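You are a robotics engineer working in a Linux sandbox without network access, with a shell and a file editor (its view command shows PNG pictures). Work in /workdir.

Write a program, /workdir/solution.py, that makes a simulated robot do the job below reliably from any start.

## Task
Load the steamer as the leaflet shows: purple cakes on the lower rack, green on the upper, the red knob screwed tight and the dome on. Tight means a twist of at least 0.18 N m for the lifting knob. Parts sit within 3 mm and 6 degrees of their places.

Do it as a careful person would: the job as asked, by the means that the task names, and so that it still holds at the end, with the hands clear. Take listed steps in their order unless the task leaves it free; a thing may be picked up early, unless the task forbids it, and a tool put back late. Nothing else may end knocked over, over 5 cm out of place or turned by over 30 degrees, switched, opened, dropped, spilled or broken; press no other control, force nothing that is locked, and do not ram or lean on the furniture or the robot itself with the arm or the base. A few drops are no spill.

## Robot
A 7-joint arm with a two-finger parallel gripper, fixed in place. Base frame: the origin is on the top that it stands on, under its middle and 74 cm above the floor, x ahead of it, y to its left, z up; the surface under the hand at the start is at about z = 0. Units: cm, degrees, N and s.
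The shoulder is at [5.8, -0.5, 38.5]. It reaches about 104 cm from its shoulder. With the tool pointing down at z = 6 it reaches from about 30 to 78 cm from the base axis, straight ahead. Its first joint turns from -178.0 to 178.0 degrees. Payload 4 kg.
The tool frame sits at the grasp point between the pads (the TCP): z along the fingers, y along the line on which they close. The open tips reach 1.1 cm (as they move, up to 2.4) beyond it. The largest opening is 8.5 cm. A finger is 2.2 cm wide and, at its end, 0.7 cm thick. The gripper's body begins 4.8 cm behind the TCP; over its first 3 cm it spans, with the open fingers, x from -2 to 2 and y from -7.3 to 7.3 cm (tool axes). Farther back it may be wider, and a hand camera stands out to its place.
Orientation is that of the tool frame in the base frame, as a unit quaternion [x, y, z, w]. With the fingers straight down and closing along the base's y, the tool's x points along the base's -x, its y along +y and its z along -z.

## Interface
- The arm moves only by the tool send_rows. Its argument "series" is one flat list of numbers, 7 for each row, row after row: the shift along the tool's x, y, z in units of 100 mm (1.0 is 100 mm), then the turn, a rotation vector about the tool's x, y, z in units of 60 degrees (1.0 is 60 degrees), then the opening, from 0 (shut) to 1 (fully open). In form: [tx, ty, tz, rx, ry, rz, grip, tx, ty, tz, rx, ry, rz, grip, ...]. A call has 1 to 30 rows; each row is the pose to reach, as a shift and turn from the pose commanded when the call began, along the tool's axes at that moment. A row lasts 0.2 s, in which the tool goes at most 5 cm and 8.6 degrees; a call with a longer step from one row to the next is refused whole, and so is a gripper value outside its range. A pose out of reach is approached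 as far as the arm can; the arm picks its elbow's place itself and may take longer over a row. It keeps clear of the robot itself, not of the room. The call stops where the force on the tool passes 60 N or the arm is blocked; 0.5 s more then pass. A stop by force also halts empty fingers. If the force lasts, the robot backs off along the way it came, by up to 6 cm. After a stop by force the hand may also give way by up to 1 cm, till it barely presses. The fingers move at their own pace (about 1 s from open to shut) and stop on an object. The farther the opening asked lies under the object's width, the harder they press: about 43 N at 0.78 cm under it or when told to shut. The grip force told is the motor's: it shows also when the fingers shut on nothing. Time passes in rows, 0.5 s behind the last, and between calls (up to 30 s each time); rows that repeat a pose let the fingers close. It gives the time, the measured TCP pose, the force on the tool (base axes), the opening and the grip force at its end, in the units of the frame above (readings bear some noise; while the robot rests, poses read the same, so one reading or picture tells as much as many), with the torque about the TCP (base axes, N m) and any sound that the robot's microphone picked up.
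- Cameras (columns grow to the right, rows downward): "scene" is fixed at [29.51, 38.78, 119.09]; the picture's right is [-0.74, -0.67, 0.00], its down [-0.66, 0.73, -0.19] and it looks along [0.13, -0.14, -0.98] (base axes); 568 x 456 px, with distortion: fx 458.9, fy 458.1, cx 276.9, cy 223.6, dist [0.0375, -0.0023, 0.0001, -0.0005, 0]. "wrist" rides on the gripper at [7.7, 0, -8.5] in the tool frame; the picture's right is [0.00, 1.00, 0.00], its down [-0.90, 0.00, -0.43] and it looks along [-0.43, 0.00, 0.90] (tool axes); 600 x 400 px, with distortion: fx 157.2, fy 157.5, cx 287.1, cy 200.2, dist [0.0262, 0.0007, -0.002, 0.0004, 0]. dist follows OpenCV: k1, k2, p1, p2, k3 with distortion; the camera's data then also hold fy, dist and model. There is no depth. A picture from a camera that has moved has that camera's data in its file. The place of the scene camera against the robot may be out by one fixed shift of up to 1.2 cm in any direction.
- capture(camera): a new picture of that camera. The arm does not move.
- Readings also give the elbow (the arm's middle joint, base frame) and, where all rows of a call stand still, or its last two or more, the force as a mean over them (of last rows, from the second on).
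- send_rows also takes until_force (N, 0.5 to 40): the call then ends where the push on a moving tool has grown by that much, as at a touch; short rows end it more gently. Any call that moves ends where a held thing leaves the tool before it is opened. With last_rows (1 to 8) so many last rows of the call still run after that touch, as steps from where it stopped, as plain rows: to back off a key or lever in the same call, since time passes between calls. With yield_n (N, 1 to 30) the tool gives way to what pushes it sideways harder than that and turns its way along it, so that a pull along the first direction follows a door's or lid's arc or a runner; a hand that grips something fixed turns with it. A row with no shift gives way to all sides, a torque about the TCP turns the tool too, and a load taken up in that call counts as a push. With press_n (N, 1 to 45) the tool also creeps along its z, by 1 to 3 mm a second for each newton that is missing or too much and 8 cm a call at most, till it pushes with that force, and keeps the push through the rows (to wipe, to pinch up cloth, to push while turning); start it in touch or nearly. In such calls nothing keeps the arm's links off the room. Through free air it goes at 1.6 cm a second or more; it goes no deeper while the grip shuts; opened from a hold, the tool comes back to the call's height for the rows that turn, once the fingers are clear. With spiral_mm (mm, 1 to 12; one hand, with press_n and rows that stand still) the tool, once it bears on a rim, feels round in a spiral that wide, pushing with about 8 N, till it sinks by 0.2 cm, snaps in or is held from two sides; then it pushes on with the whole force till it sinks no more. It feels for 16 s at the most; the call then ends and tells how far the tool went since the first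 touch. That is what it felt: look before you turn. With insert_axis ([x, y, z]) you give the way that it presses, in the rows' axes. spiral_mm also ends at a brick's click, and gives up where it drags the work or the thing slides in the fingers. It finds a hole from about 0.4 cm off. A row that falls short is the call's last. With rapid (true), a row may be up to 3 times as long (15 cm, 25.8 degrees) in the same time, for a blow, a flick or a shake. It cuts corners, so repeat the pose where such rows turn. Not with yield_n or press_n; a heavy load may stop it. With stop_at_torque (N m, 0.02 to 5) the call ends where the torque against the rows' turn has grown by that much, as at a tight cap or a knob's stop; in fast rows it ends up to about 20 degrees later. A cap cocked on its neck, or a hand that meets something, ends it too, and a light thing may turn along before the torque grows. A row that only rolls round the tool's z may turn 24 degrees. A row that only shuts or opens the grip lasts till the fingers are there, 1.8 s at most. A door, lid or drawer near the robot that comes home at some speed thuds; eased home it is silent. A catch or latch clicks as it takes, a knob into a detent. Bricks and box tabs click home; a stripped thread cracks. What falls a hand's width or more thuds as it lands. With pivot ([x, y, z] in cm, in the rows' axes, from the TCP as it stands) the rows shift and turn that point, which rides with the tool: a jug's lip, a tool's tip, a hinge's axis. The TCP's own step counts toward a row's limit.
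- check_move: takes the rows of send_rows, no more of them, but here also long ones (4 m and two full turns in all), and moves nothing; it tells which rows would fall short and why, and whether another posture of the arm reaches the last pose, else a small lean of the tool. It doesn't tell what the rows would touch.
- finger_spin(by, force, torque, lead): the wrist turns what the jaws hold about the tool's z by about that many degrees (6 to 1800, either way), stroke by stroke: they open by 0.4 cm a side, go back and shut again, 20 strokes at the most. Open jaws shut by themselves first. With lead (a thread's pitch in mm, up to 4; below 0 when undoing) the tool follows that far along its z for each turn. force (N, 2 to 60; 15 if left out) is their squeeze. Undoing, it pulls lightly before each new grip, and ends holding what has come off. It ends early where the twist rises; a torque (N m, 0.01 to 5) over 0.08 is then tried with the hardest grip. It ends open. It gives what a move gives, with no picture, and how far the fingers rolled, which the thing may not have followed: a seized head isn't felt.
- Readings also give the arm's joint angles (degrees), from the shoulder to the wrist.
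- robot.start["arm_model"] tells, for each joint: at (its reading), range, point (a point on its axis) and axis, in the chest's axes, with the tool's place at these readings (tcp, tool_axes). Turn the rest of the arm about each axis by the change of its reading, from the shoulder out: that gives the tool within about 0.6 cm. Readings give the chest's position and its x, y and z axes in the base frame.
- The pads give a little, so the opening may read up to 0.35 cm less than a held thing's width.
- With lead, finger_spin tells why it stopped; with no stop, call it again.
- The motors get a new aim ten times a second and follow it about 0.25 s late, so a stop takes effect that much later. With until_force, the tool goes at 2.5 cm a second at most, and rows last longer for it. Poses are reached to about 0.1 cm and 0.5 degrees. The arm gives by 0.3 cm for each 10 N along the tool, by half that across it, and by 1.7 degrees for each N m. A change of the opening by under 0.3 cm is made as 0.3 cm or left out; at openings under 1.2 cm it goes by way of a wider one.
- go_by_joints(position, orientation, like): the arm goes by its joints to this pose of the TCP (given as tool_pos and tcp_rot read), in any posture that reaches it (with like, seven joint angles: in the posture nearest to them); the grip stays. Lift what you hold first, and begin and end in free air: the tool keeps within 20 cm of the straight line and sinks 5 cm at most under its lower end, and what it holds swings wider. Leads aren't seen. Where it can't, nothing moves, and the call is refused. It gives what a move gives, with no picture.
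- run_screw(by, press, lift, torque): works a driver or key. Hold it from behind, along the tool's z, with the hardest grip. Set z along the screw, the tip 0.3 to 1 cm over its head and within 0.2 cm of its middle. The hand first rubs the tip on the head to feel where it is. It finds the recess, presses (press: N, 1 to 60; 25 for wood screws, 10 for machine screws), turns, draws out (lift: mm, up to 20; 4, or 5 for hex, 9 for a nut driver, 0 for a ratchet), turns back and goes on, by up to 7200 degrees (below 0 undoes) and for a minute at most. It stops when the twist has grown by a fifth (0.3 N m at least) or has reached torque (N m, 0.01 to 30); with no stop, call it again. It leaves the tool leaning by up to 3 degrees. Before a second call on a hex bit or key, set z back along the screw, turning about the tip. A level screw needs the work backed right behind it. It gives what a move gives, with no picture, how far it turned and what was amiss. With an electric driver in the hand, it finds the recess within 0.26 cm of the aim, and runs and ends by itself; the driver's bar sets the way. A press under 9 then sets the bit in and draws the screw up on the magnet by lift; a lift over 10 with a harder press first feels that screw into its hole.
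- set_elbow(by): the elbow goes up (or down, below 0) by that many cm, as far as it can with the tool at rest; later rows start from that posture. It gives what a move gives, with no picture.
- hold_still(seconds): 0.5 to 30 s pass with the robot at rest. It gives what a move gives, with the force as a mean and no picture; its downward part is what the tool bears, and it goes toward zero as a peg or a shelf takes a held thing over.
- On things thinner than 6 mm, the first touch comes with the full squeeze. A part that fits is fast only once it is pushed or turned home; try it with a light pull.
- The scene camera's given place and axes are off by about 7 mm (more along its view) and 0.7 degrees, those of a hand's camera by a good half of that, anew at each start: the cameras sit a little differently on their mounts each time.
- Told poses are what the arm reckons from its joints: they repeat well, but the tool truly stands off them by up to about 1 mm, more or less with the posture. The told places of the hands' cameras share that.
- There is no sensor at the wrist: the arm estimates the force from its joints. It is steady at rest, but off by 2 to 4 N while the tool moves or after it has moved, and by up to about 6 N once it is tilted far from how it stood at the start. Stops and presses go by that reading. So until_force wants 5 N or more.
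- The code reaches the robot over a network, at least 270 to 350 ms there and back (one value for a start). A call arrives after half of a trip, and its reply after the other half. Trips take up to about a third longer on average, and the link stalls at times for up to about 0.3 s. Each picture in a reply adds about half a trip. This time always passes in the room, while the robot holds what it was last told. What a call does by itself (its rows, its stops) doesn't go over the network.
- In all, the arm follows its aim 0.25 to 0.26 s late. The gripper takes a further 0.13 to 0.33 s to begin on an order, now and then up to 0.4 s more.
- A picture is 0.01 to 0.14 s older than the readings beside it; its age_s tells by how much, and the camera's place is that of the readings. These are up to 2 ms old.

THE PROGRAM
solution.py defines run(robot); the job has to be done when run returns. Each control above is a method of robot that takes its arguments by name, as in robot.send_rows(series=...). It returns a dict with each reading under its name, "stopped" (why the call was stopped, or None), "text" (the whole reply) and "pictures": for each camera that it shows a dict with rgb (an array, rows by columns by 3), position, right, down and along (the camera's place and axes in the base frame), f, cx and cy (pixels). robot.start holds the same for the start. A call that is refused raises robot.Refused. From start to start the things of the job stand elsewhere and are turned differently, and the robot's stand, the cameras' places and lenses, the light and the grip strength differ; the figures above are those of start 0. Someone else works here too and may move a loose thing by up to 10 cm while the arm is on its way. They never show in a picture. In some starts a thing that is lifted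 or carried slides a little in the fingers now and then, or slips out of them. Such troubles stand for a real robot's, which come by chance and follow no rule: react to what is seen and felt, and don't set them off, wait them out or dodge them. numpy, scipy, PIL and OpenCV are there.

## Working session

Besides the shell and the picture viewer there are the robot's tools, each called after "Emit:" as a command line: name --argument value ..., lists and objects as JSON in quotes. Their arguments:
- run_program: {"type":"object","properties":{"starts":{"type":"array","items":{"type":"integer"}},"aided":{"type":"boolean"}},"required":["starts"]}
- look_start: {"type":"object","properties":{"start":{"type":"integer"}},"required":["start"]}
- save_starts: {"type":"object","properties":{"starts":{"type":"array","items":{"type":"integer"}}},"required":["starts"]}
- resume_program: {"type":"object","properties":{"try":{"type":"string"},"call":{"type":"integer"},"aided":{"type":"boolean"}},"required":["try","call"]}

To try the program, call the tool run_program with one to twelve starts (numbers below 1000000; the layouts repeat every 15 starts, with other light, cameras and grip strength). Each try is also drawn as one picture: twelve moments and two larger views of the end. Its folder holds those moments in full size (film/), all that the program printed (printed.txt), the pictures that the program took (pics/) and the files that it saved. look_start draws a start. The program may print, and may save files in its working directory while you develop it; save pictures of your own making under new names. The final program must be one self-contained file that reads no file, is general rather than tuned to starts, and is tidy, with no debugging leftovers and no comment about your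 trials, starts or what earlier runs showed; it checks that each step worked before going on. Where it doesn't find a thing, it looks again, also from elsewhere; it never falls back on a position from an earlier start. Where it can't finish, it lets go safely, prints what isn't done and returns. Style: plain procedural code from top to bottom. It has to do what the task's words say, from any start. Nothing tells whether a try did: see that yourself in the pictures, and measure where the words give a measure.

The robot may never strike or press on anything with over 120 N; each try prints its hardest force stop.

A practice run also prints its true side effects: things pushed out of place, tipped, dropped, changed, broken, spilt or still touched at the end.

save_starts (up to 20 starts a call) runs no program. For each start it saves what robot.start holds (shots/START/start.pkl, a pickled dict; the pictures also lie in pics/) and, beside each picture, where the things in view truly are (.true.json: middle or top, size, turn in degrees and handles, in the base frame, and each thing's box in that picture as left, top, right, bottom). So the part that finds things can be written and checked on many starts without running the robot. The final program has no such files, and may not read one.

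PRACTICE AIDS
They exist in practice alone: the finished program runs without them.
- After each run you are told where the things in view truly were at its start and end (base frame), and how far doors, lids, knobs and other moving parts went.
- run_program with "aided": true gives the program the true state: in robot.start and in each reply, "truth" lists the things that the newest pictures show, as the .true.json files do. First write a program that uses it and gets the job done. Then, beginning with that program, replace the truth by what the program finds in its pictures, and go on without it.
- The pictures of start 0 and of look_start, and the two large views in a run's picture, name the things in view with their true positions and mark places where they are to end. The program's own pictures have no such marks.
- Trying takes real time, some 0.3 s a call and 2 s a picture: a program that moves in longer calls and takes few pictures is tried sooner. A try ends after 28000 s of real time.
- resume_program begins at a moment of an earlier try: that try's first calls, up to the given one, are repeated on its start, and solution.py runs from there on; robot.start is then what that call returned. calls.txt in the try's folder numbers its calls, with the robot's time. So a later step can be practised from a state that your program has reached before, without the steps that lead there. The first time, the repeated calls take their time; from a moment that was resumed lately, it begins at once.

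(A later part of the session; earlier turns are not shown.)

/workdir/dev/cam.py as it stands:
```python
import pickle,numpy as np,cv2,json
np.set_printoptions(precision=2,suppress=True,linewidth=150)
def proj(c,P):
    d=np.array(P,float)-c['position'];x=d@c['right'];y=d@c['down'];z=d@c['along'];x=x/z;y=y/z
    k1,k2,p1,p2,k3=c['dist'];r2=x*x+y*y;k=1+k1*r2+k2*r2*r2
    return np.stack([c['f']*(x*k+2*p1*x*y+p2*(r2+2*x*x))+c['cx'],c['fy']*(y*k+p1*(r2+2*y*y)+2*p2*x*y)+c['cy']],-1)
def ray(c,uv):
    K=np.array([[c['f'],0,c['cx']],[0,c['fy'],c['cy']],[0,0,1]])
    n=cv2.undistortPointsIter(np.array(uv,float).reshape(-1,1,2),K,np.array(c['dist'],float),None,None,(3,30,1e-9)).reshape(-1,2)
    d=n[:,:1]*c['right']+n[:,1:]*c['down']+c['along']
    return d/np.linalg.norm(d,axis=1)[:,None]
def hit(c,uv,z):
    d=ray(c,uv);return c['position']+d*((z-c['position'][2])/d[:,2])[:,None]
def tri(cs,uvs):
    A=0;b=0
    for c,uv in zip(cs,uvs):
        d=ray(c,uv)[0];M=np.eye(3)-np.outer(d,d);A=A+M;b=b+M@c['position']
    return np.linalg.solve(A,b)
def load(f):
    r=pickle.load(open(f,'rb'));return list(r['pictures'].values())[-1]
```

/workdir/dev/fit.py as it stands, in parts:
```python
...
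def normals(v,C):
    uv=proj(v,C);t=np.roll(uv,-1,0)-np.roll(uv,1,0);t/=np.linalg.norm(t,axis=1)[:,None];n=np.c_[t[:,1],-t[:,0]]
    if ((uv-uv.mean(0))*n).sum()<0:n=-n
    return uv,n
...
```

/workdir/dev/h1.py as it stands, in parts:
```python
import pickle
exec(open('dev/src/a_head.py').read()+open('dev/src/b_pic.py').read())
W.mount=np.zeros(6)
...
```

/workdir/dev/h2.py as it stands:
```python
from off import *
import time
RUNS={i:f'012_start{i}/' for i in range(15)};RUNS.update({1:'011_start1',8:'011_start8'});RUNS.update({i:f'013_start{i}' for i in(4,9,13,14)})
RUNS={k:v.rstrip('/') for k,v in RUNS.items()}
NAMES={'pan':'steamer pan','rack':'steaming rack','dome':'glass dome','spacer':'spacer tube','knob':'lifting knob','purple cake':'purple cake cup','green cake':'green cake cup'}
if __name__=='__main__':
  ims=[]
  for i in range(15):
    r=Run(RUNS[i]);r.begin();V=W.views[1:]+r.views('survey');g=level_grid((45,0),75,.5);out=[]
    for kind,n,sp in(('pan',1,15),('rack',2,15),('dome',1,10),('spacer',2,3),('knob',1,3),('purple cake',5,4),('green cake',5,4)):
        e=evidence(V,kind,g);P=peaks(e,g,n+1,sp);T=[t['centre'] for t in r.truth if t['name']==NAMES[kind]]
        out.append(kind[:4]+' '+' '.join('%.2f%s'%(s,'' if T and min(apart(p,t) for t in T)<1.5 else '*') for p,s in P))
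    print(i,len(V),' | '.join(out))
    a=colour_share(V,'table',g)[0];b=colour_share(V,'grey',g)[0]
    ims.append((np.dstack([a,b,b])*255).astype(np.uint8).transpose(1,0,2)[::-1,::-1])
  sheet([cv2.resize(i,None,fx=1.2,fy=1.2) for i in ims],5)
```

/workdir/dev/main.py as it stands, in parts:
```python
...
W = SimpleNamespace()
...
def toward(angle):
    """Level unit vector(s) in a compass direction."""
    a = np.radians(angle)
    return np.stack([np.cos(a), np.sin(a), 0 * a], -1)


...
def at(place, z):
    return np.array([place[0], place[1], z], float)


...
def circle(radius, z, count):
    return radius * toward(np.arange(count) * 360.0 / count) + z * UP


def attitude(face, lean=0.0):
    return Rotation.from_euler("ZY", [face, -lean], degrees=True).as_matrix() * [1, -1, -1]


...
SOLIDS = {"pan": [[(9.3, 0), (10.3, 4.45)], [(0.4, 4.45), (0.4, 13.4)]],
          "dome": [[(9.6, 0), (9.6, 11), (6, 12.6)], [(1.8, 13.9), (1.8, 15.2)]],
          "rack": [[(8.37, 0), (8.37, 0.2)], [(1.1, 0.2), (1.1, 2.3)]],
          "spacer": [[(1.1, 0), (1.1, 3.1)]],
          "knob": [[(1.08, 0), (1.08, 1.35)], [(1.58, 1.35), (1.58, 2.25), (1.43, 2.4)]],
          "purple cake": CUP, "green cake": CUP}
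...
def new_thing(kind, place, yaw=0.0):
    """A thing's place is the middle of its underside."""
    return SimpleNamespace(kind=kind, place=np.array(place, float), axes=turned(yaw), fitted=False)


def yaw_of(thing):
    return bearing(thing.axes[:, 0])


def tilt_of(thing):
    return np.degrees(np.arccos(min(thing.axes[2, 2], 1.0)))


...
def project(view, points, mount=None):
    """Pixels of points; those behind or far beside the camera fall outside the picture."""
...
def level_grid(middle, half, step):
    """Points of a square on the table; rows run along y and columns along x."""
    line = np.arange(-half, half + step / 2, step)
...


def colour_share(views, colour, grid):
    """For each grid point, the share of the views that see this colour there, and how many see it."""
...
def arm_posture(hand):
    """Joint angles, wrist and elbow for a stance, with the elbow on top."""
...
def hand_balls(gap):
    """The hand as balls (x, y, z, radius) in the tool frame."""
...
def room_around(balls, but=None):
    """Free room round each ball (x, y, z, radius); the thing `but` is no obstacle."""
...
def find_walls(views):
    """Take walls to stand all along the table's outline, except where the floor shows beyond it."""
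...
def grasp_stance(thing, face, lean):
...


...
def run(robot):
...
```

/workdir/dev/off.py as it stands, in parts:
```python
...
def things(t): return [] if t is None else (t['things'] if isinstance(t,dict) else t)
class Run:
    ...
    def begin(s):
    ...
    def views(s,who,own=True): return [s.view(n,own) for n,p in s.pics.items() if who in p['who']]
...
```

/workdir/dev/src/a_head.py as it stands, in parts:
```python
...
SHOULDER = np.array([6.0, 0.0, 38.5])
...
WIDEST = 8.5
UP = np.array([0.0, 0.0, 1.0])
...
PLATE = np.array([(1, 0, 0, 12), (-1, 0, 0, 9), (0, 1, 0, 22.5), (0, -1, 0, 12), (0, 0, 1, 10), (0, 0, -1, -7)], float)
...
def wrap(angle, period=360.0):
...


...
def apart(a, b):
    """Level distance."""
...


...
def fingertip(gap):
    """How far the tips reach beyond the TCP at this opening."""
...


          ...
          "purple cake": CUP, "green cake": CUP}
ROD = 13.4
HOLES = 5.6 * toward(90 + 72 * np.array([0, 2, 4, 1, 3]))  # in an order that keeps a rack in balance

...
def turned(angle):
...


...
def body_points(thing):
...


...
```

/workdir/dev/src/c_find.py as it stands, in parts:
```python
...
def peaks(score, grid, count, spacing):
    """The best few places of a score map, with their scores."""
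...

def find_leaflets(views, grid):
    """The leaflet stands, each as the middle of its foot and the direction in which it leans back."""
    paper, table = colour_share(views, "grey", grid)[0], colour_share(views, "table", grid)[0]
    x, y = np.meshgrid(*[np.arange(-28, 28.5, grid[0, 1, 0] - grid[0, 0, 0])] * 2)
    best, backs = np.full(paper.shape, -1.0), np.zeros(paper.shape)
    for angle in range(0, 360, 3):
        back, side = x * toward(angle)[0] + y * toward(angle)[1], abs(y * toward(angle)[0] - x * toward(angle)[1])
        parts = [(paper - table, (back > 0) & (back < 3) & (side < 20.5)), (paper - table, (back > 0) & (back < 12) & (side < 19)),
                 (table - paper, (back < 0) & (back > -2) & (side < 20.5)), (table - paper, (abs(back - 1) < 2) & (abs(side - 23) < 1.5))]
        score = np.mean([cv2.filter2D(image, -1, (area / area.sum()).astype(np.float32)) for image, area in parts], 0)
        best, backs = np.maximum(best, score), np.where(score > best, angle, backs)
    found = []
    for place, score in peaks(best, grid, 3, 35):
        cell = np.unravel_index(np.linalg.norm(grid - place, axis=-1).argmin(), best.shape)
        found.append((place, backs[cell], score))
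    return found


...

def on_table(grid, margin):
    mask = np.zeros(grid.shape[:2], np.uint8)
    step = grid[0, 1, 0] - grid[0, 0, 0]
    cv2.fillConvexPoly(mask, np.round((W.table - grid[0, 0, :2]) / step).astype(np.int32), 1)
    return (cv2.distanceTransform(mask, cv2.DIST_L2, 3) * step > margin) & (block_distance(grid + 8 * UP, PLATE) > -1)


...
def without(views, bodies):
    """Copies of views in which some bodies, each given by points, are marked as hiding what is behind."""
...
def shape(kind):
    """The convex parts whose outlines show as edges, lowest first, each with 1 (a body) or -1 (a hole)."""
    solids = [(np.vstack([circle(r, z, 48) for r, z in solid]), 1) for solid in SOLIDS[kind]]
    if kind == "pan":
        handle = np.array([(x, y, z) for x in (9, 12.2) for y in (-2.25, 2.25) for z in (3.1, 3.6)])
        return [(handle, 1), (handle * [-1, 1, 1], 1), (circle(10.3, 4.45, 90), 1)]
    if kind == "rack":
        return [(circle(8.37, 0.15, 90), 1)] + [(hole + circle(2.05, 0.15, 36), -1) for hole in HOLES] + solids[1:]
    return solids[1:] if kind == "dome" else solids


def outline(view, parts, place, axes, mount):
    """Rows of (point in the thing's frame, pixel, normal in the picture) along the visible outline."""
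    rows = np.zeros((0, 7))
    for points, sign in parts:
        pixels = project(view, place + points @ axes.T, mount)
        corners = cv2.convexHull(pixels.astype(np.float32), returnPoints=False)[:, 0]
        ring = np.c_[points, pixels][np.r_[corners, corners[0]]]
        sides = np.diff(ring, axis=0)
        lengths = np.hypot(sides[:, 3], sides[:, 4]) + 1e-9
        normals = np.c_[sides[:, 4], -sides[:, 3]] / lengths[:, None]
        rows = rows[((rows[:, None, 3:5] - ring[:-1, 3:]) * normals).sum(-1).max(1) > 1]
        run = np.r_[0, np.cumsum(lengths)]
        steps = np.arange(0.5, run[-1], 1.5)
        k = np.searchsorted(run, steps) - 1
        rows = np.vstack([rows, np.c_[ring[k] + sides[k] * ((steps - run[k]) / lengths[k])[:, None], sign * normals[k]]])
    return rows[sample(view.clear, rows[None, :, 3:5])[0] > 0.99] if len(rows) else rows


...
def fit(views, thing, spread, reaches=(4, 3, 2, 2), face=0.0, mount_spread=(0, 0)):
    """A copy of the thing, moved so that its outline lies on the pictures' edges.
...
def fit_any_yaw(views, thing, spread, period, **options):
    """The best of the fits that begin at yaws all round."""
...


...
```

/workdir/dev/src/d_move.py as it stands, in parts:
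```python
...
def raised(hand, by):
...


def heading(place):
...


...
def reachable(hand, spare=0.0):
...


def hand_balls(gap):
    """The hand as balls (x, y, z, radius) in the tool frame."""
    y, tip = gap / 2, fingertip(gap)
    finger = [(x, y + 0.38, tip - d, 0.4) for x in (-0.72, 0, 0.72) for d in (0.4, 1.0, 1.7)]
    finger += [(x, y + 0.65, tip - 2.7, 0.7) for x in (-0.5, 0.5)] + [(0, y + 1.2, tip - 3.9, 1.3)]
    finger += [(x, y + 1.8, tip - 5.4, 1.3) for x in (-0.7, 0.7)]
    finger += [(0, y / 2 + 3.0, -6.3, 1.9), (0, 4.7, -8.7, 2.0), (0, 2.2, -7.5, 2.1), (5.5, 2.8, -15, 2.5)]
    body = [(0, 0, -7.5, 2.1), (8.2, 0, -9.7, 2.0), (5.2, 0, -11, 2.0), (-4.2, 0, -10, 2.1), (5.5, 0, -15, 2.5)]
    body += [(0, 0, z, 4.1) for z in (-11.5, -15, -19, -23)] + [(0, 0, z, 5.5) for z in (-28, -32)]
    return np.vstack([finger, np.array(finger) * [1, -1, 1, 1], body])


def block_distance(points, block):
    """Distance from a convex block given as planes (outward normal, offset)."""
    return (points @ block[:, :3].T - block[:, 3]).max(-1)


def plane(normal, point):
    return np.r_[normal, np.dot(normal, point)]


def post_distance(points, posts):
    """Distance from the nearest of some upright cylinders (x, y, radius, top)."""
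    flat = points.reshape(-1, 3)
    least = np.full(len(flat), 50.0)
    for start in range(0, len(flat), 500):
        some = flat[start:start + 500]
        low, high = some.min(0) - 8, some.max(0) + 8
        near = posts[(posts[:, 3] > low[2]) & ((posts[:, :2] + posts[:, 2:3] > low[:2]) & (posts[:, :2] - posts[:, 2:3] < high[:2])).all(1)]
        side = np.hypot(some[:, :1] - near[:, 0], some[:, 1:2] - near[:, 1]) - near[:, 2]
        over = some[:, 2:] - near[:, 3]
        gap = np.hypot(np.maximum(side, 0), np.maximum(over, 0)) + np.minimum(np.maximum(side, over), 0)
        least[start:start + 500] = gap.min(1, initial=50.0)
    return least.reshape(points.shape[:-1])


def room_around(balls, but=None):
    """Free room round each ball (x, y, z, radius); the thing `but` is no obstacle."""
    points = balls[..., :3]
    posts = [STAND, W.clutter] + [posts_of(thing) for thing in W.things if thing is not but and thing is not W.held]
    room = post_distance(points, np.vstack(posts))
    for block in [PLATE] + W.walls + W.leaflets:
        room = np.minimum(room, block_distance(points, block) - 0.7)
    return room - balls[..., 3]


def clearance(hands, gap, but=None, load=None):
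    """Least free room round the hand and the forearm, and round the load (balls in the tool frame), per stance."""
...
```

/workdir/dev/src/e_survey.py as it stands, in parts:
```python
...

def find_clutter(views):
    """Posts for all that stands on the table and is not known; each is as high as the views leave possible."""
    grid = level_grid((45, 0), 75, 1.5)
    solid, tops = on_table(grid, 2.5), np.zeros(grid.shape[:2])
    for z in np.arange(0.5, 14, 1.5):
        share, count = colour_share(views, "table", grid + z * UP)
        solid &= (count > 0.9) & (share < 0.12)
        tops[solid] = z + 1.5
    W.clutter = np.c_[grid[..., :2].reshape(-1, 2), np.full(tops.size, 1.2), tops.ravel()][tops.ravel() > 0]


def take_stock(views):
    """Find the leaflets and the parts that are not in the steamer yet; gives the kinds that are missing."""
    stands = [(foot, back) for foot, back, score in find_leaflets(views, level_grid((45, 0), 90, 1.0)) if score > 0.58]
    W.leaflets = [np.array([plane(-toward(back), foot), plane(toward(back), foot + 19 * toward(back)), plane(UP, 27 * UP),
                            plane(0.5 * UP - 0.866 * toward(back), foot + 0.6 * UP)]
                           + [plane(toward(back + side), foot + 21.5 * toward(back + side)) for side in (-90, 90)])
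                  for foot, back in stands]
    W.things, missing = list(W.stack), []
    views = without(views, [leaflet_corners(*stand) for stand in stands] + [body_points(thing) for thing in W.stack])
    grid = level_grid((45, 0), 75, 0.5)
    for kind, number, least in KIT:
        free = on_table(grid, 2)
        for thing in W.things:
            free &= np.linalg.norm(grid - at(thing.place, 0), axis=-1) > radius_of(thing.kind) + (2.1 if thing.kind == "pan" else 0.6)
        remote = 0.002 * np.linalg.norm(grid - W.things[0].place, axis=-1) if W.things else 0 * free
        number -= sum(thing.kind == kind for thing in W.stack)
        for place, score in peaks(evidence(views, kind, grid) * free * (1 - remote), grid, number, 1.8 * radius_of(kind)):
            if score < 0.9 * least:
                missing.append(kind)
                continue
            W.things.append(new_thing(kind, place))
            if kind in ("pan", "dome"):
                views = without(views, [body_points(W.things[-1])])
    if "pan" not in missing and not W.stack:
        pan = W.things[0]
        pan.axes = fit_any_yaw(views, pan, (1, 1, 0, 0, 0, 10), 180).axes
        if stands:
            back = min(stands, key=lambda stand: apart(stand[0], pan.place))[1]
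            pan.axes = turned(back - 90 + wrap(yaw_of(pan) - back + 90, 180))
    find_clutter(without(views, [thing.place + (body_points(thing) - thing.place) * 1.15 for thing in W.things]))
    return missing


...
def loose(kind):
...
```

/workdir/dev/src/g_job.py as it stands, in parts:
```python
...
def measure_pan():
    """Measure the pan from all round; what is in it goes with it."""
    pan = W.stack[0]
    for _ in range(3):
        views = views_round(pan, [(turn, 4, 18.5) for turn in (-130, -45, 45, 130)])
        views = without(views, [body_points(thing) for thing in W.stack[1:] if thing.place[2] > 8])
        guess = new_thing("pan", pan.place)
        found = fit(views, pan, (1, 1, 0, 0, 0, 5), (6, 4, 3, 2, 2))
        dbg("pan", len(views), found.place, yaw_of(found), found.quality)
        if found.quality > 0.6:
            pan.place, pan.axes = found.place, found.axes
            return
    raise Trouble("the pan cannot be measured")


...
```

View /workdir/dev/a.png

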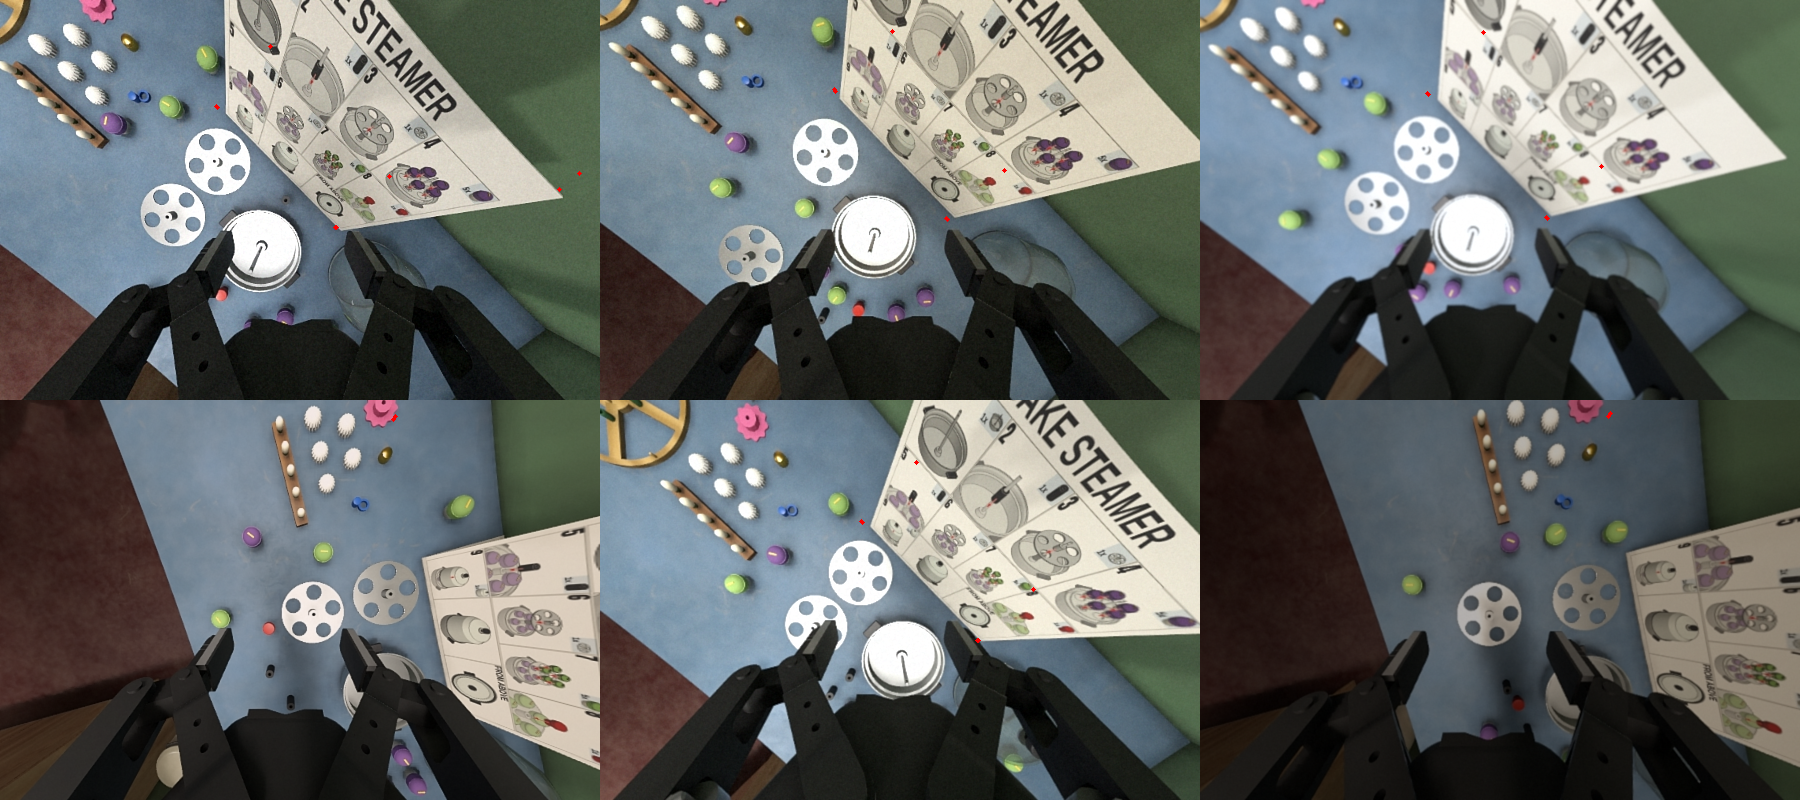

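```bash
cd /workdir/dev; python3 - <<'E'
p='src/c_find.py';s=open(p).read()
s=s.replace('''    solids = [(np.vstack([circle(r, z, 48) for r, z in solid]), 1) for solid in SOLIDS[kind]]
    if kind == "pan":''','''    if kind == "leaflet":
        return [(np.array([(x, y, z) for x, z in ((0, 0.4), (14.9, 26.2)) for y in (-21, 21)]), 1)]
    solids = [(np.vstack([circle(r, z, 48) for r, z in solid]), 1) for solid in SOLIDS[kind]]
    if kind == "pan":''')
s=s.replace('''        rows = np.vstack([rows, np.c_[ring[k] + sides[k] * ((steps - run[k]) / lengths[k])[:, None], sign * normals[k]]])
''','''        spots = ring[k, :3] + sides[k, :3] * ((steps - run[k]) / lengths[k])[:, None]
        rows = np.vstack([rows, np.c_[spots, project(view, place + spots @ axes.T, mount), sign * normals[k]]])
''')
open(p,'w').write(s)
E
cat > t4.py <<'E'
from h2 import *
ims=[]
for i in range(15):
    r=Run(RUNS[i]);r.begin();V=r.views('survey');find_walls(W.views+V);t0=time.time()
    out=[]
    for p,b,s in find_leaflets(V,level_grid((45,0),90,1.)):
        if s<.5: continue
        F=[fit(V,new_thing('leaflet',p+d*toward(b+90),b),(2,2,0,0,0,3),(10,8,6,4,3,2)) for d in(-4,0,4)]
        f=max(F,key=lambda f:f.quality);g=fit(V,f,(2,2,1,0,3,3),(3,2,2),b,mount_spread=(.6,.6))
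        out.append('%s %d %.2f -> %s %.1f %s | %s tilt %.1f %.2f'%(p[:2].round(1),b,s,f.place[:2],yaw_of(f),np.array([f.quality for f in F]),g.place,tilt_of(g),g.quality))
    print(i,'\n   '.join(out),[np.array(t['centre'])-9.65*toward(t['yaw']+90) for t in r.truth if 'leaf' in t['name']],'%.1f'%(time.time()-t0))
E
python3 t4.py
```

```text
0 [72.3  2.4] 315 0.72 -> [71.12  0.74] -44.9 [0.61 0.6  0.26] | [71.14  0.84  0.22] tilt 0.7 0.79 [] 1.1
1 [ 52.9 -54.5] 267 0.74 -> [ 51.04 -55.08] -89.8 [0.34 0.86 0.33] | [ 50.79 -55.42  -0.25] tilt 0.2 0.89
   [127.3 -18.9] 276 0.54 -> [131.7  -20.92] -82.1 [0.17 0.26 0.27] | [131.86 -21.03   0.06] tilt 0.4 0.28 [] 1.2
2 [68.2 -1.8] 315 0.82 -> [68.2  -2.54] -46.4 [0.23 0.45 0.22] | [68.46 -2.42  0.31] tilt 0.7 0.61 [] 1.1
3 [77.3 13.7] 315 0.73 -> [76.45 12.79] -45.1 [0.45 0.52 0.28] | [76.36 11.9  -0.41] tilt 0.4 0.72 [] 1.0
4 [116.7  40.7] 318 0.76 -> [122.77  44.2 ] -48.4 [0.47 0.45 0.52] | [123.18  44.37  -0.16] tilt 1.0 0.60
   [ 63.5 -13.4] 312 0.75 -> [ 61.07 -16.29] -46.8 [0.38 0.29 0.21] | [ 60.89 -17.07   0.06] tilt 0.0 0.51 [] 1.5
5 [75.4 -1.5] 312 0.78 -> [74.58 -3.01] -45.1 [0.46 0.69 0.21] | [74.81 -2.72  0.22] tilt 0.3 0.82 [] 1.1
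6 [ 41.6 -55.3] 270 0.67 -> [ 40.96 -55.31] -89.5 [0.19 0.38 0.25] | [ 41.23 -55.34  -0.45] tilt 1.0 0.68
   [130.5 -18.7] 273 0.61 -> [134.28 -22.15] -92.3 [0.23 0.23 0.29] | [134.24 -22.    -0.03] tilt 1.6 0.29 [] 1.4
7 [121.   42.5] 318 0.72 -> [126.15  47.64] -44.1 [0.39 0.85 0.87] | [125.09  46.75  -0.41] tilt 0.7 0.93
   [72.2 -5.1] 312 0.63 -> [68.61 -8.79] -45.0 [0.34 0.2  0.2 ] | [69.33 -8.93 -0.94] tilt 0.9 0.58 [array([68.88, -9.08, 13.3 ])] 1.4
8 [54.7 -5.9] 0 0.79 -> [55.44 -7.3 ] -0.1 [0.37 0.46 0.18] | [56.02 -6.95 -0.18] tilt 0.2 0.69
   [55.  70.6] 6 0.68 -> [54.82 71.11] 0.3 [0.23 0.63 0.22] | [55.11 70.62 -0.26] tilt 0.2 0.97 [array([55.25, -6.93, 13.3 ])] 1.6
9 [75.1 -0.5] 315 0.77 -> [73.61 -2.32] -44.7 [0.29 0.22 0.22] | [73.85 -2.29 -0.33] tilt 0.6 0.40 [] 1.1
10 [ 54.1 -54.8] 273 0.74 -> [ 54.   -54.58] -90.8 [0.18 0.55 0.15] | [ 53.71 -54.62  -0.11] tilt 0.4 0.78
   [123.3 -23.2] 291 0.52 -> [122.75 -22.81] -71.8 [0.11 0.3  0.23] | [122.61 -22.1    0.43] tilt 1.6 0.34 [] 1.3
11 [119.9  44. ] 315 0.75 -> [121.99  45.69] -44.5 [0.52 0.73 0.79] | [122.43  45.68   0.02] tilt 0.4 0.85
   [71.3 -5.8] 312 0.71 -> [67.86 -9.77] -45.4 [0.61 0.23 0.17] | [67.62 -9.77  0.5 ] tilt 0.5 0.90 [] 1.6
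12 [68.9 -8.8] 315 0.78 -> [ 68.25 -10.09] -46.0 [0.3  0.34 0.21] | [ 69.02 -10.79  -0.07] tilt 1.2 0.67 [] 1.1
13 [76.  -0.9] 312 0.70 -> [74.7  -2.57] -45.1 [0.59 0.59 0.18] | [74.48 -2.91  0.12] tilt 0.0 0.82 [] 1.2
14 [73.3 -4. ] 312 0.61 -> [70.39 -6.74] -45.0 [0.49 0.22 0.22] | [71.25 -6.89 -0.45] tilt 0.7 0.75 [] 1.3
```

```bash
cd /workdir/dev; python3 - <<'E'
p='src/c_find.py';s=open(p).read()
i=s.index('def find_leaflets');j=s.index('def on_table')
s=s[:i]+s[j:]
open(p,'w').write(s)
p='src/e_survey.py';s=open(p).read()
s=s.replace('''def find_clutter(''','''def find_leaflets(views):
    """The leaflets on their stands. A leaflet's place is the middle of its foot, and it leans back along its x."""
    grid = level_grid((45, 0), 90, 1.0)
    paper = colour_share(views, "grey", grid)[0] - colour_share(views, "table", grid)[0]
    x, y = np.meshgrid(*[np.arange(-28, 29)] * 2)
    best, yaws = np.full(paper.shape, -1.0), np.zeros(paper.shape)
    for yaw in range(0, 360, 3):
        back, side = x * toward(yaw)[0] + y * toward(yaw)[1], abs(y * toward(yaw)[0] - x * toward(yaw)[1])
        areas = [(1, (back > 0) & (back < 3) & (side < 20.5)), (1, (back > 0) & (back < 12) & (side < 19)),
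                 (-1, (back < 0) & (back > -2) & (side < 20.5)), (-1, (abs(back - 1) < 2) & (abs(side - 23) < 1.5))]
        score = cv2.filter2D(paper, -1, np.mean([sign * area / area.sum() for sign, area in areas], 0))
        best, yaws = np.maximum(best, score), np.where(score > best, yaw, yaws)
    leaflets = []
    for place, score in peaks(best, grid, 3, 35):
        if score > 0.56:
            yaw = yaws.flat[np.linalg.norm(grid - place, axis=-1).argmin()]
            tries = [fit(views, new_thing("leaflet", place + side * toward(yaw + 90), yaw), (2, 2, 0, 0, 0, 3),
                         (10, 8, 6, 4, 3, 2), mount_spread=(0.2, 0.2)) for side in (-5, -2.5, 0, 2.5, 5)]
            leaflets.append(max(tries, key=lambda found: found.quality))
    return leaflets


def find_clutter(''')
i=s.index('    stands = [(foot');j=s.index('    grid = level_grid((45, 0), 75, 0.5)')
s=s[:i]+'''    leaflets = find_leaflets(views)
    W.leaflets = [np.array([plane(leaflet.axes @ row[:3], leaflet.place + leaflet.axes @ (row[:3] * row[3])) for row in LEAFLET])
                  for leaflet in leaflets]
    corners = np.array([(x, y, z) for x, z in ((-1, 0), (-1, 1), (14.5, 27.5), (19, 0)) for y in (-22, 22)])
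    W.things, missing = list(W.stack), []
    views = without(views, [leaflet.place + corners @ leaflet.axes.T for leaflet in leaflets] + [body_points(thing) for thing in W.stack])
'''+s[j:]
i=s.index('    if "pan" not in missing and not W.stack:');j=s.index('    find_clutter(without')
s=s[:i]+'''    if "pan" not in missing and not W.stack and leaflets:
        pan = W.things[0]
        pan.axes = min(leaflets, key=lambda leaflet: apart(leaflet.place, pan.place)).axes @ turned(-90)
'''+s[j:]
s=s.replace("(body_points(thing) - thing.place) * 1.15","(body_points(thing) - thing.place) * 1.25")
s=s.replace("        solid &= (count > 0.9) & (share < 0.12)\n","        solid &= (count > 0.9) & (share < 0.12) & (colour_share(views, \"floor\", grid + z * UP)[0] < (0.5 if z > 4 else 2))\n")
open(p,'w').write(s)
p='src/a_head.py';s=open(p).read()
s=s.replace("ROD = 13.4\n","""LEAFLET = np.array([(-1, 0, 0, 0), (1, 0, 0, 19.3), (0, 0, 1, 26.5), (-0.866, 0, 0.5, 0.3), (0, 1, 0, 21), (0, -1, 0, 21)])
ROD = 13.4
""")
open(p,'w').write(s)
p='src/d_move.py';s=open(p).read()
s=s.replace("""    for block in [PLATE] + W.walls + W.leaflets:
        room = np.minimum(room, block_distance(points, block) - 0.7)
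""","""    for block in [PLATE] + W.walls + W.leaflets:
        room = np.minimum(room, block_distance(points, block) - 0.3)
""")
open(p,'w').write(s)
p='src/g_job.py';s=open(p).read()
s=s.replace("""        guess = new_thing("pan", pan.place)
        found = fit(views, pan, (1, 1, 0, 0, 0, 5), (6, 4, 3, 2, 2))
""","""        found = fit_any_yaw(views, fit(views, pan, (1, 1, 0, 0, 0, 0), (8, 6, 4)), (1, 1, 0, 0, 0, 10), 180)
""").replace("pan.place, pan.axes = found.place, found.axes","pan.place, pan.axes = found.place, turned(yaw_of(pan) + wrap(yaw_of(found) - yaw_of(pan), 180))")
open(p,'w').write(s)
E
cat > t5.py <<'E'
from h2 import *
for i in (0,2,5,11,12,7):
    r=Run(RUNS[i]);r.begin();V=r.views('survey');find_walls(W.views+V)
    m=take_stock(V);W.stack=[W.things[0]];W.opening=6
    for t in loose('green cake'):
        if apart(t.place,SHOULDER)<(79 if i!=2 else 75): continue
        print(i,t.place,'turns -70..30')
        for lean in (20,30,40,50,58,65,72):
            row=[]
            for turn in range(-70,31,10):
                h=grasp_stance(t,heading(t.place)+turn,lean);col=[raised(h,z) for z in(0,1.5,3,5)]
                row.append('%5.1f'%clearance(col,6.4,t).min() if all(reachable(c,.3) for c in col) else '    .')
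            if set(row)!={'    .'}: print('  ',lean,''.join(row))
E
python3 t5.py
```

```text
0 [86.12 27.41  0.  ] turns -70..30
   30     .    .    .    .  2.3  2.3  2.6  3.0  3.5  4.0  3.8
   40     .    .    .  2.3  2.3  2.4  2.7  3.1  3.6  3.7  3.2
   50     .    .    .  2.2  2.3  2.5  2.8  3.2  2.9  2.6  2.8
   58     .    .    .  2.2  2.4  2.4  2.2  2.2  1.4  1.0  1.7
   65     .    .    .  2.0  2.0  1.0  0.8  0.8  0.6 -0.0  0.8
   72     .    .    . -1.0 -1.0 -1.0 -1.0 -1.0 -1.0 -1.0 -1.0
0 [96.36 18.5   0.  ] turns -70..30
   40     .    .    .    .    .    . -1.2 -1.2 -1.1    .    .
   50     .    .    .    .    . -0.3 -1.5 -2.3 -2.2 -2.4    .
   58     .    .    .    . -0.1 -0.7 -1.6 -3.0 -3.0 -2.9 -4.6
   65     .    .    .    . -0.3 -1.0 -1.8 -3.3 -3.5 -3.6 -5.4
   72     .    .    .    . -1.0 -1.2 -2.1 -3.7 -3.9 -4.3 -5.9
2 [63.49 50.72  0.  ] turns -70..30
   20     .  6.0  5.6  5.3  4.8  4.5  4.4  4.2  4.3  4.6  5.1
   30     .  6.0  5.7  5.5  4.9  4.5  4.1  3.7  3.6  3.8  4.3
   40     .  6.0  5.7  5.5  5.0  4.4  3.8  3.3  3.0  3.1  3.4
   50     .  2.1  3.8  5.2  3.7  2.6  2.3  2.8  2.4  2.4  2.6
   58     . -0.5  1.4  4.2  2.6  1.4  1.0  1.6  2.0  1.8  1.6
   65     . -2.4 -0.3  2.6  2.1  0.7  0.2  0.9  1.7  1.2  0.8
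   72     . -3.8 -1.6 -1.0 -1.0 -1.0 -1.0 -1.0 -1.0 -1.0 -1.0
2 [74.93 31.64  0.  ] turns -70..30
   20     .  4.6  4.5  4.6  4.4  3.9  3.7  3.7  3.8  4.0  4.4
   30   4.0  4.0  4.2  4.1  3.5  3.2  3.1  3.2  3.6  4.0  4.5
   40   2.2  2.4  3.0  3.3  2.7  2.4  2.5  2.8  3.4  3.9  4.5
   50     .  0.6  1.4  2.3  1.9  1.7  1.9  2.5  3.3  3.9  3.9
   58     . -0.9  0.3  1.3  1.2  1.2  1.5  2.2  2.3  2.3  2.2
   65     . -1.9 -0.3  0.3  0.4  0.8  0.8  0.8  0.8  0.8  0.8
   72     . -2.2 -1.0 -1.0 -1.0 -1.0 -1.0 -1.0 -1.0 -1.0 -1.0
5 [101.67  14.34   0.  ] turns -70..30
   58     .    .    .    .    .    . -0.8 -1.1 -1.3    .    .
   65     .    .    .    .    .    . -1.2 -1.6 -1.8    .    .
   72     .    .    .    .    .    . -1.5 -2.0 -2.5    .    .
11 [94.62  5.5   0.  ] turns -70..30
   40     .    .    .    . -0.2 -0.9 -1.4 -1.6 -1.9 -3.1 -3.9
   50     .    .    .    . -0.2 -1.3 -2.2 -2.6 -2.7 -3.4 -4.8
   58     .    .    .  0.9 -0.1 -1.3 -2.6 -3.2 -3.4 -3.7 -5.3
   65     .    .    .  0.8 -0.2 -1.4 -2.7 -3.6 -3.9 -4.3 -5.9
   72     .    .    .    . -1.0 -1.6 -3.0 -4.0 -4.3 -5.0 -6.5
12 [87.03 11.56  0.  ] turns -70..30
   20     .    .    .    .  2.0  1.7  1.6  1.2  1.3  1.6  1.4
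   30     .    .    .  2.8  2.3  1.6  1.4  1.0  1.0  0.7  1.0
   40     .    .  3.3  2.7  2.4  1.7  1.3  0.9  0.4  0.6  0.0
   50     .    .  3.3  2.8  2.4  1.8  1.1  0.9 -0.0  0.4 -0.7
   58     .    .  2.4  2.8  2.3  1.9  1.1  0.8 -0.2  0.1 -1.0
   65     .    .  1.7  2.2  1.1  0.8  0.8  0.6 -0.4 -0.2 -1.4
   72     .    . -1.0 -1.0 -1.0 -1.0 -1.0 -1.0 -1.0 -1.0 -1.8
7 [85.44 11.63  0.  ] turns -70..30
   20     .    .    .  0.8  0.8  0.6  0.1 -0.2 -0.4 -0.4 -0.4
   30     .    .  0.8  0.8  0.8  0.7  0.3 -0.3 -0.5 -1.1 -0.6
   40     .    .  0.8  0.7  0.7  0.8  0.4 -0.3 -0.6 -1.2 -1.0
   50     .    .  0.9  0.7  0.7  0.7  0.4 -0.2 -0.9 -1.4 -1.5
   58     .    .  0.6  0.8  0.7  0.6  0.4 -0.3 -1.0 -1.7 -1.8
   65     .    . -0.2  0.8  0.7  0.5  0.3 -0.4 -1.1 -1.9 -2.1
   72     .    . -1.0 -1.0 -1.0 -1.0 -1.0 -1.0 -1.3 -2.2 -2.3
```

```bash
cd /workdir/dev; cat > t5.py <<'E'
from h2 import *
for i,c in ((0,(97.1,18.4)),(5,(102.6,14.7)),(11,(95.2,5.3))):
    r=Run(RUNS[i]);r.begin();V=r.views('survey');find_walls(W.views+V)
    m=take_stock(V);W.stack=[W.things[0]];W.opening=6
    t=max(loose('green cake'),key=lambda t:t.place[0]);print(i,[q['centre'] for q in r.truth if q['centre'][0]>94],t.place);t.place=at([q['centre'] for q in r.truth if q['centre'][0]>94 and 'green' in q['name']][0],0)
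    L=min(find_leaflets(V),key=lambda l:l.place[0]);print(L.place,(t.place-L.place)@L.axes)
    turns=range(-42,1,3);print('     ',''.join('%9d'%q for q in turns))
    for lean in (35,40,45,50,55,60,65):
        row=[]
        for turn in turns:
            h=grasp_stance(t,heading(t.place)+turn,lean);B=hand_balls(5.8);B=np.c_[B[:,:3]@attitude(*h[3:]).T+h[:3],B[:,3]];ro=room_around(B,t)
            sp=np.linalg.norm(arm_posture(h)[1]-SHOULDER)
            row.append('%5.1f/%.1f'%(ro.min(),sp-70) if 70<sp<73.5 else '%5.1f    '%ro.min() if sp<73.5 else '        .')
            if lean==55 and turn==-12: lim=hand_balls(5.8)[np.argsort(ro)[:4]],np.sort(ro)[:4]
        print('  ',lean,''.join(row))
    print(lim)
E
python3 t5.py; cat hand.py | head -40
```

```text
0 [[97.1, 18.4, 1.9]] [96.36 18.5   0.  ]
[71.2   1.08  0.  ] [ 6.23 30.52  0.  ]
            -42      -39      -36      -33      -30      -27      -24      -21      -18      -15      -12       -9       -6       -3        0
   35         .        .        .        .        .        .        .        .        .        .        .        .        .        .        .
   40         .        .        .        .        .        .        .        .        .        .        . -0.7/3.4 -0.8/3.2 -0.8/3.1 -0.8/3.1
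   45         .        .        .        .        .        .        . -0.7/3.3 -0.9/2.8 -1.0/2.4 -1.1/2.0 -1.2/1.7 -1.3/1.5 -1.3/1.4 -1.3/1.4
   50         .        .        .        .        .  0.1/3.4 -0.2/2.7 -0.6/2.1 -1.0/1.5 -1.4/1.0 -1.5/0.6 -1.6/0.3 -1.7/0.1 -1.8     -1.8    
   55         .        .        .        .  0.6/3.4  0.2/2.6 -0.2/1.8 -0.6/1.1 -0.9/0.5 -1.4/0.0 -1.8     -2.0     -2.1     -2.2     -2.3    
   60         .        .        .        .  0.4/3.0  0.2/2.1 -0.2/1.2 -0.6/0.5 -1.0     -1.4     -1.8     -2.3     -2.5     -2.6     -2.7    
   65         .        .        .        .  0.3/2.8  0.0/1.8 -0.3/1.0 -0.7/0.2 -1.1     -1.5     -2.0     -2.4     -2.8     -2.9     -3.0    
(array([[  0.  ,   4.7 ,  -8.7 ,   2.  ],
       [  0.  ,   4.45,  -6.3 ,   1.9 ],
       [  0.  ,   2.2 ,  -7.5 ,   2.1 ],
       [  0.  ,   0.  , -11.5 ,   4.1 ]]), array([-1.76, -0.26,  0.47,  1.2 ]))
5 [[102.6, 14.7, 1.9]] [101.67  14.34   0.  ]
[74.71 -3.67  0.  ] [ 6.35 32.79  0.  ]
            -42      -39      -36      -33      -30      -27      -24      -21      -18      -15      -12       -9       -6       -3        0
   35         .        .        .        .        .        .        .        .        .        .        .        .        .        .        .
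   40         .        .        .        .        .        .        .        .        .        .        .        .        .        .        .
   45         .        .        .        .        .        .        .        .        .        .        .        .        .        .        .
   50         .        .        .        .        .        .        .        .        .        .        .        .        .        .        .
   55         .        .        .        .        .        .        .        .        .        .        .        .        .  0.1/3.5 -0.1/3.4
   60         .        .        .        .        .        .        .        .        .        .  0.1/3.4 -0.0/3.0 -0.2/2.8 -0.3/2.6 -0.4/2.6
   65         .        .        .        .        .        .        .        .        .  0.1/3.4 -0.2/2.9 -0.3/2.6 -0.5/2.3 -0.6/2.1 -0.7/2.1
(array([[  0.  ,   4.7 ,  -8.7 ,   2.  ],
       [  0.  ,   0.  , -11.5 ,   4.1 ],
       [ -4.2 ,   0.  , -10.  ,   2.1 ],
       [  0.  ,   4.45,  -6.3 ,   1.9 ]]), array([0.44, 1.29, 1.89, 2.05]))
11 [[95.1, 5.4, 1.9]] [94.62  5.5   0.  ]
[67.98 -9.79  0.  ] [ 8.45 29.91  0.  ]
            -42      -39      -36      -33      -30      -27      -24      -21      -18      -15      -12       -9       -6       -3        0
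   35         .        .        .        .        .        . -0.1/3.4 -0.2/2.9 -0.4/2.5 -0.5/2.2 -0.6/1.9 -0.7/1.7 -0.8/1.5 -0.8/1.4 -1.0/1.4
   40         .        .        .        .  0.1/2.9 -0.1/2.3 -0.4/1.7 -0.6/1.2 -0.7/0.8 -0.9/0.4 -1.0/0.0 -1.1     -1.2     -1.3     -1.4    
   45         .        .  0.5/3.3  0.2/2.5 -0.1/1.7 -0.4/1.0 -0.6/0.3 -0.9     -1.1     -1.2     -1.4     -1.6     -1.7     -1.8     -1.9    
   50         .  0.7/3.4  0.4/2.4  0.0/1.5 -0.3/0.7 -0.6     -0.9     -1.1     -1.4     -1.6     -1.8     -1.9     -2.1     -2.2     -2.3    
   55         .  0.6/2.9  0.2/1.9 -0.1/0.9 -0.5     -0.8     -1.1     -1.4     -1.6     -1.9     -2.1     -2.3     -2.4     -2.6     -2.7    
   60         .  0.5/2.6  0.2/1.5 -0.1/0.5 -0.5     -0.8     -1.2     -1.5     -1.9     -2.1     -2.4     -2.6     -2.8     -2.9     -3.1    
   65         .  0.5/2.7  0.1/1.5 -0.2/0.4 -0.5     -0.9     -1.2     -1.6     -2.0     -2.4     -2.6     -2.8     -3.0     -3.2     -3.4    
(array([[  0.  ,   4.7 ,  -8.7 ,   2.  ],
       [  0.  ,   4.45,  -6.3 ,   1.9 ],
       [  0.  ,   0.  , -11.5 ,   4.1 ],
       [  0.  ,   2.2 ,  -7.5 ,   2.1 ]]), array([-2.08, -0.61,  0.07,  0.41]))
import sys;sys.path.insert(0,'dev')
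from cam import *
from scipy.spatial.transform import Rotation as Rot
out=[]
for n,ax in [('hand2',0),('hand6',0),('hand_g26',0),('hand0',1),('hand4',1)]:
    r=pickle.load(open(f'runs/005_start10/{n}.pkl','rb'));c=r['pictures']['scene']
    p=np.array(r['reading']['tool_pos']);R=Rot.from_quat(r['reading']['tcp_rot']).as_matrix()
    Z,A=np.meshgrid(np.arange(-34,4,0.05),np.arange(-12,12,0.05)[::1],indexing='ij')
    uv=proj(c,p+A[...,None]*R[:,ax]+Z[...,None]*R[:,2]).astype(np.float32)
    im=cv2.remap(c['rgb'],uv[...,0],uv[...,1],cv2.INTER_CUBIC)[:,:,::-1]
    im=(255*(im/255.)**0.6).astype(np.uint8).copy()
    for a in range(-10,11,5): cv2.line(im,((a+12)*20,0),((a+12)*20,760),(0,255,255),1)
    for z in range(-30,1,5): cv2.line(im,(0,(z+34)*20),(480,(z+34)*20),(0,255,255),1);cv2.putText(im,str(z),(0,(z+34)*20-2),0,.5,(0,0,255))
    out.append(im)
cv2.imwrite('dev/a.png',np.hstack([out[0],out[1],out[3],out[4]]))
```

```bash
cd /workdir/dev; python3 - <<'E'
p='src/d_move.py';s=open(p).read()
i=s.index('def hand_balls');j=s.index('def block_distance')
s=s[:i]+'''def hand_balls(gap):
    """The hand as balls (x, y, z, radius) in the tool frame."""
    y, tip = gap / 2, fingertip(gap)
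    joint, knuckle = np.array([y + 2.55, tip - 4.8]), np.array([6.15, -8.7 + 0.33 * (WIDEST - gap)])
    finger = [(x, y + 0.38, tip - d, 0.4) for x in (-0.72, 0, 0.72) for d in (0.4, 1.0, 1.7)]
    finger += [(x, y + 0.65, tip - 2.7, 0.7) for x in (-0.5, 0.5)] + [(0, y + 1.2, tip - 3.9, 1.3)]
    finger += [(x, *link, 0.75) for x in (-0.7, 0.7) for link in np.linspace(joint, knuckle, 4)]
    finger += [(0, y / 2 + 1.9, -6.0, 2.0), (0, 4.4, -8.1, 1.2), (0, 2.2, -7.8, 2.1), (5.5, 2.8, -15, 2.5)]
    body = [(0, 0, -7.5, 2.1), (8.2, 0, -9.7, 2.0), (5.2, 0, -11, 2.0), (-4.2, 0, -10, 2.1), (5.5, 0, -15, 2.5)]
    body += [(0, 0, z, 4.1) for z in (-11.5, -15, -19, -23)] + [(0, 0, z, 5.5) for z in (-28, -32)]
    return np.vstack([finger, np.array(finger) * [1, -1, 1, 1], body])


def outside(a, b):
    """Distance from a body, given the distances from two of its surfaces that meet at right angles."""
    return np.hypot(np.maximum(a, 0), np.maximum(b, 0)) + np.minimum(np.maximum(a, b), 0)


'''+s[j:]
s=s.replace("""        over = some[:, 2:] - near[:, 3]
        gap = np.hypot(np.maximum(side, 0), np.maximum(over, 0)) + np.minimum(np.maximum(side, over), 0)
        least[start:start + 500] = gap.min(1, initial=50.0)
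""","""        least[start:start + 500] = outside(side, some[:, 2:] - near[:, 3]).min(1, initial=50.0)
""")
s=s.replace("""    for block in [PLATE] + W.walls + W.leaflets:
        room = np.minimum(room, block_distance(points, block) - 0.3)
""","""    for block in [PLATE] + W.walls:
        room = np.minimum(room, block_distance(points, block) - 0.7)
    for leaflet in W.leaflets:
        local = (points - leaflet.place) @ leaflet.axes
        room = np.minimum(room, outside(block_distance(local, LEAFLET), abs(local[..., 1]) - 21) - 0.2)
""")
open(p,'w').write(s)
p='src/a_head.py';s=open(p).read()
s=s.replace(", (0, 1, 0, 21), (0, -1, 0, 21)])","])  # its profile, as planes")
open(p,'w').write(s)
p='src/e_survey.py';s=open(p).read()
i=s.index('    leaflets = find_leaflets(views)');j=s.index('    corners = np.array([(x, y, z) for x, z in ((-1, 0)')
s=s[:i]+'    W.leaflets = leaflets = find_leaflets(views)\n'+s[j:]
open(p,'w').write(s)
E
python3 t5.py
```

```text
0 [[97.1, 18.4, 1.9]] [96.36 18.5   0.  ]
[71.2   1.08  0.  ] [ 6.23 30.52  0.  ]
            -42      -39      -36      -33      -30      -27      -24      -21      -18      -15      -12       -9       -6       -3        0
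   35         .        .        .        .        .        .        .        .        .        .        .        .        .        .        .
   40         .        .        .        .        .        .        .        .        .        .        . -0.3/3.4 -0.3/3.2 -0.3/3.1 -0.2/3.1
   45         .        .        .        .        .        .        . -0.4/3.3 -0.6/2.8 -0.7/2.4 -0.7/2.0 -0.7/1.7 -0.7/1.5 -0.7/1.4 -0.7/1.4
   50         .        .        .        .        .  0.3/3.4 -0.2/2.7 -0.6/2.1 -0.9/1.5 -1.0/1.0 -1.1/0.6 -1.1/0.3 -1.1/0.1 -1.1     -1.1    
   55         .        .        .        .  0.4/3.4  0.2/2.6 -0.3/1.8 -0.7/1.1 -1.1/0.5 -1.3/0.0 -1.4     -1.4     -1.5     -1.5     -1.5    
   60         .        .        .        .  0.2/3.0  0.0/2.1 -0.3/1.2 -0.8/0.5 -1.2     -1.5     -1.6     -1.7     -1.8     -1.8     -1.8    
   65         .        .        .        .  0.1/2.8 -0.1/1.8 -0.5/1.0 -0.9/0.2 -1.4     -1.7     -1.9     -1.9     -2.0     -2.0     -2.0    
(array([[-0.7 ,  6.15, -7.81,  0.75],
       [ 0.7 ,  6.15, -7.81,  0.75],
       [ 0.  ,  4.4 , -8.1 ,  1.2 ],
       [-0.7 ,  5.92, -6.17,  0.75]]), array([-1.37, -0.81, -0.42, -0.27]))
5 [[102.6, 14.7, 1.9]] [101.67  14.34   0.  ]
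[74.71 -3.67  0.  ] [ 6.35 32.79  0.  ]
            -42      -39      -36      -33      -30      -27      -24      -21      -18      -15      -12       -9       -6       -3        0
   35         .        .        .        .        .        .        .        .        .        .        .        .        .        .        .
   40         .        .        .        .        .        .        .        .        .        .        .        .        .        .        .
   45         .        .        .        .        .        .        .        .        .        .        .        .        .        .        .
   50         .        .        .        .        .        .        .        .        .        .        .        .        .        .        .
   55         .        .        .        .        .        .        .        .        .        .        .        .        .  0.8/3.5  0.8/3.4
   60         .        .        .        .        .        .        .        .        .        .  0.7/3.4  0.6/3.0  0.5/2.8  0.5/2.6  0.5/2.6
   65         .        .        .        .        .        .        .        .        .  0.6/3.4  0.5/2.9  0.4/2.6  0.3/2.3  0.2/2.1  0.2/2.1
(array([[-0.7 ,  6.15, -7.81,  0.75],
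       [ 0.7 ,  6.15, -7.81,  0.75],
       [ 0.  ,  4.4 , -8.1 ,  1.2 ],
       [-0.7 ,  5.92, -6.17,  0.75]]), array([0.94, 1.48, 1.91, 2.02]))
11 [[95.1, 5.4, 1.9]] [94.62  5.5   0.  ]
[67.98 -9.79  0.  ] [ 8.45 29.91  0.  ]
            -42      -39      -36      -33      -30      -27      -24      -21      -18      -15      -12       -9       -6       -3        0
   35         .        .        .        .        .        . -0.1/3.4 -0.2/2.9 -0.3/2.5 -0.4/2.2 -0.5/1.9 -0.5/1.7 -0.5/1.5 -0.5/1.4 -0.5/1.4
   40         .        .        .        .  0.1/2.9 -0.1/2.3 -0.3/1.7 -0.5/1.2 -0.6/0.8 -0.7/0.4 -0.8/0.0 -0.9     -0.9     -1.0     -0.9    
   45         .        .  0.9/3.3  0.5/2.5  0.0/1.7 -0.3/1.0 -0.5/0.3 -0.7     -0.9     -1.0     -1.1     -1.2     -1.3     -1.3     -1.4    
   50         .  1.1/3.4  0.8/2.4  0.4/1.5 -0.0/0.7 -0.5     -0.7     -1.0     -1.1     -1.3     -1.4     -1.6     -1.6     -1.7     -1.7    
   55         .  1.0/2.9  0.8/1.9  0.4/0.9 -0.1     -0.6     -0.9     -1.2     -1.4     -1.5     -1.7     -1.8     -1.9     -2.0     -2.1    
   60         .  1.0/2.6  0.7/1.5  0.3/0.5 -0.2     -0.7     -1.1     -1.3     -1.6     -1.8     -1.9     -2.1     -2.2     -2.3     -2.3    
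   65         .  1.0/2.7  0.6/1.5  0.1/0.4 -0.4     -0.9     -1.2     -1.5     -1.7     -1.9     -2.1     -2.3     -2.4     -2.5     -2.6    
(array([[-0.7 ,  6.15, -7.81,  0.75],
       [ 0.7 ,  6.15, -7.81,  0.75],
       [-0.7 ,  5.92, -6.17,  0.75],
       [ 0.  ,  4.4 , -8.1 ,  1.2 ]]), array([-1.7 , -1.23, -0.72, -0.65]))
```

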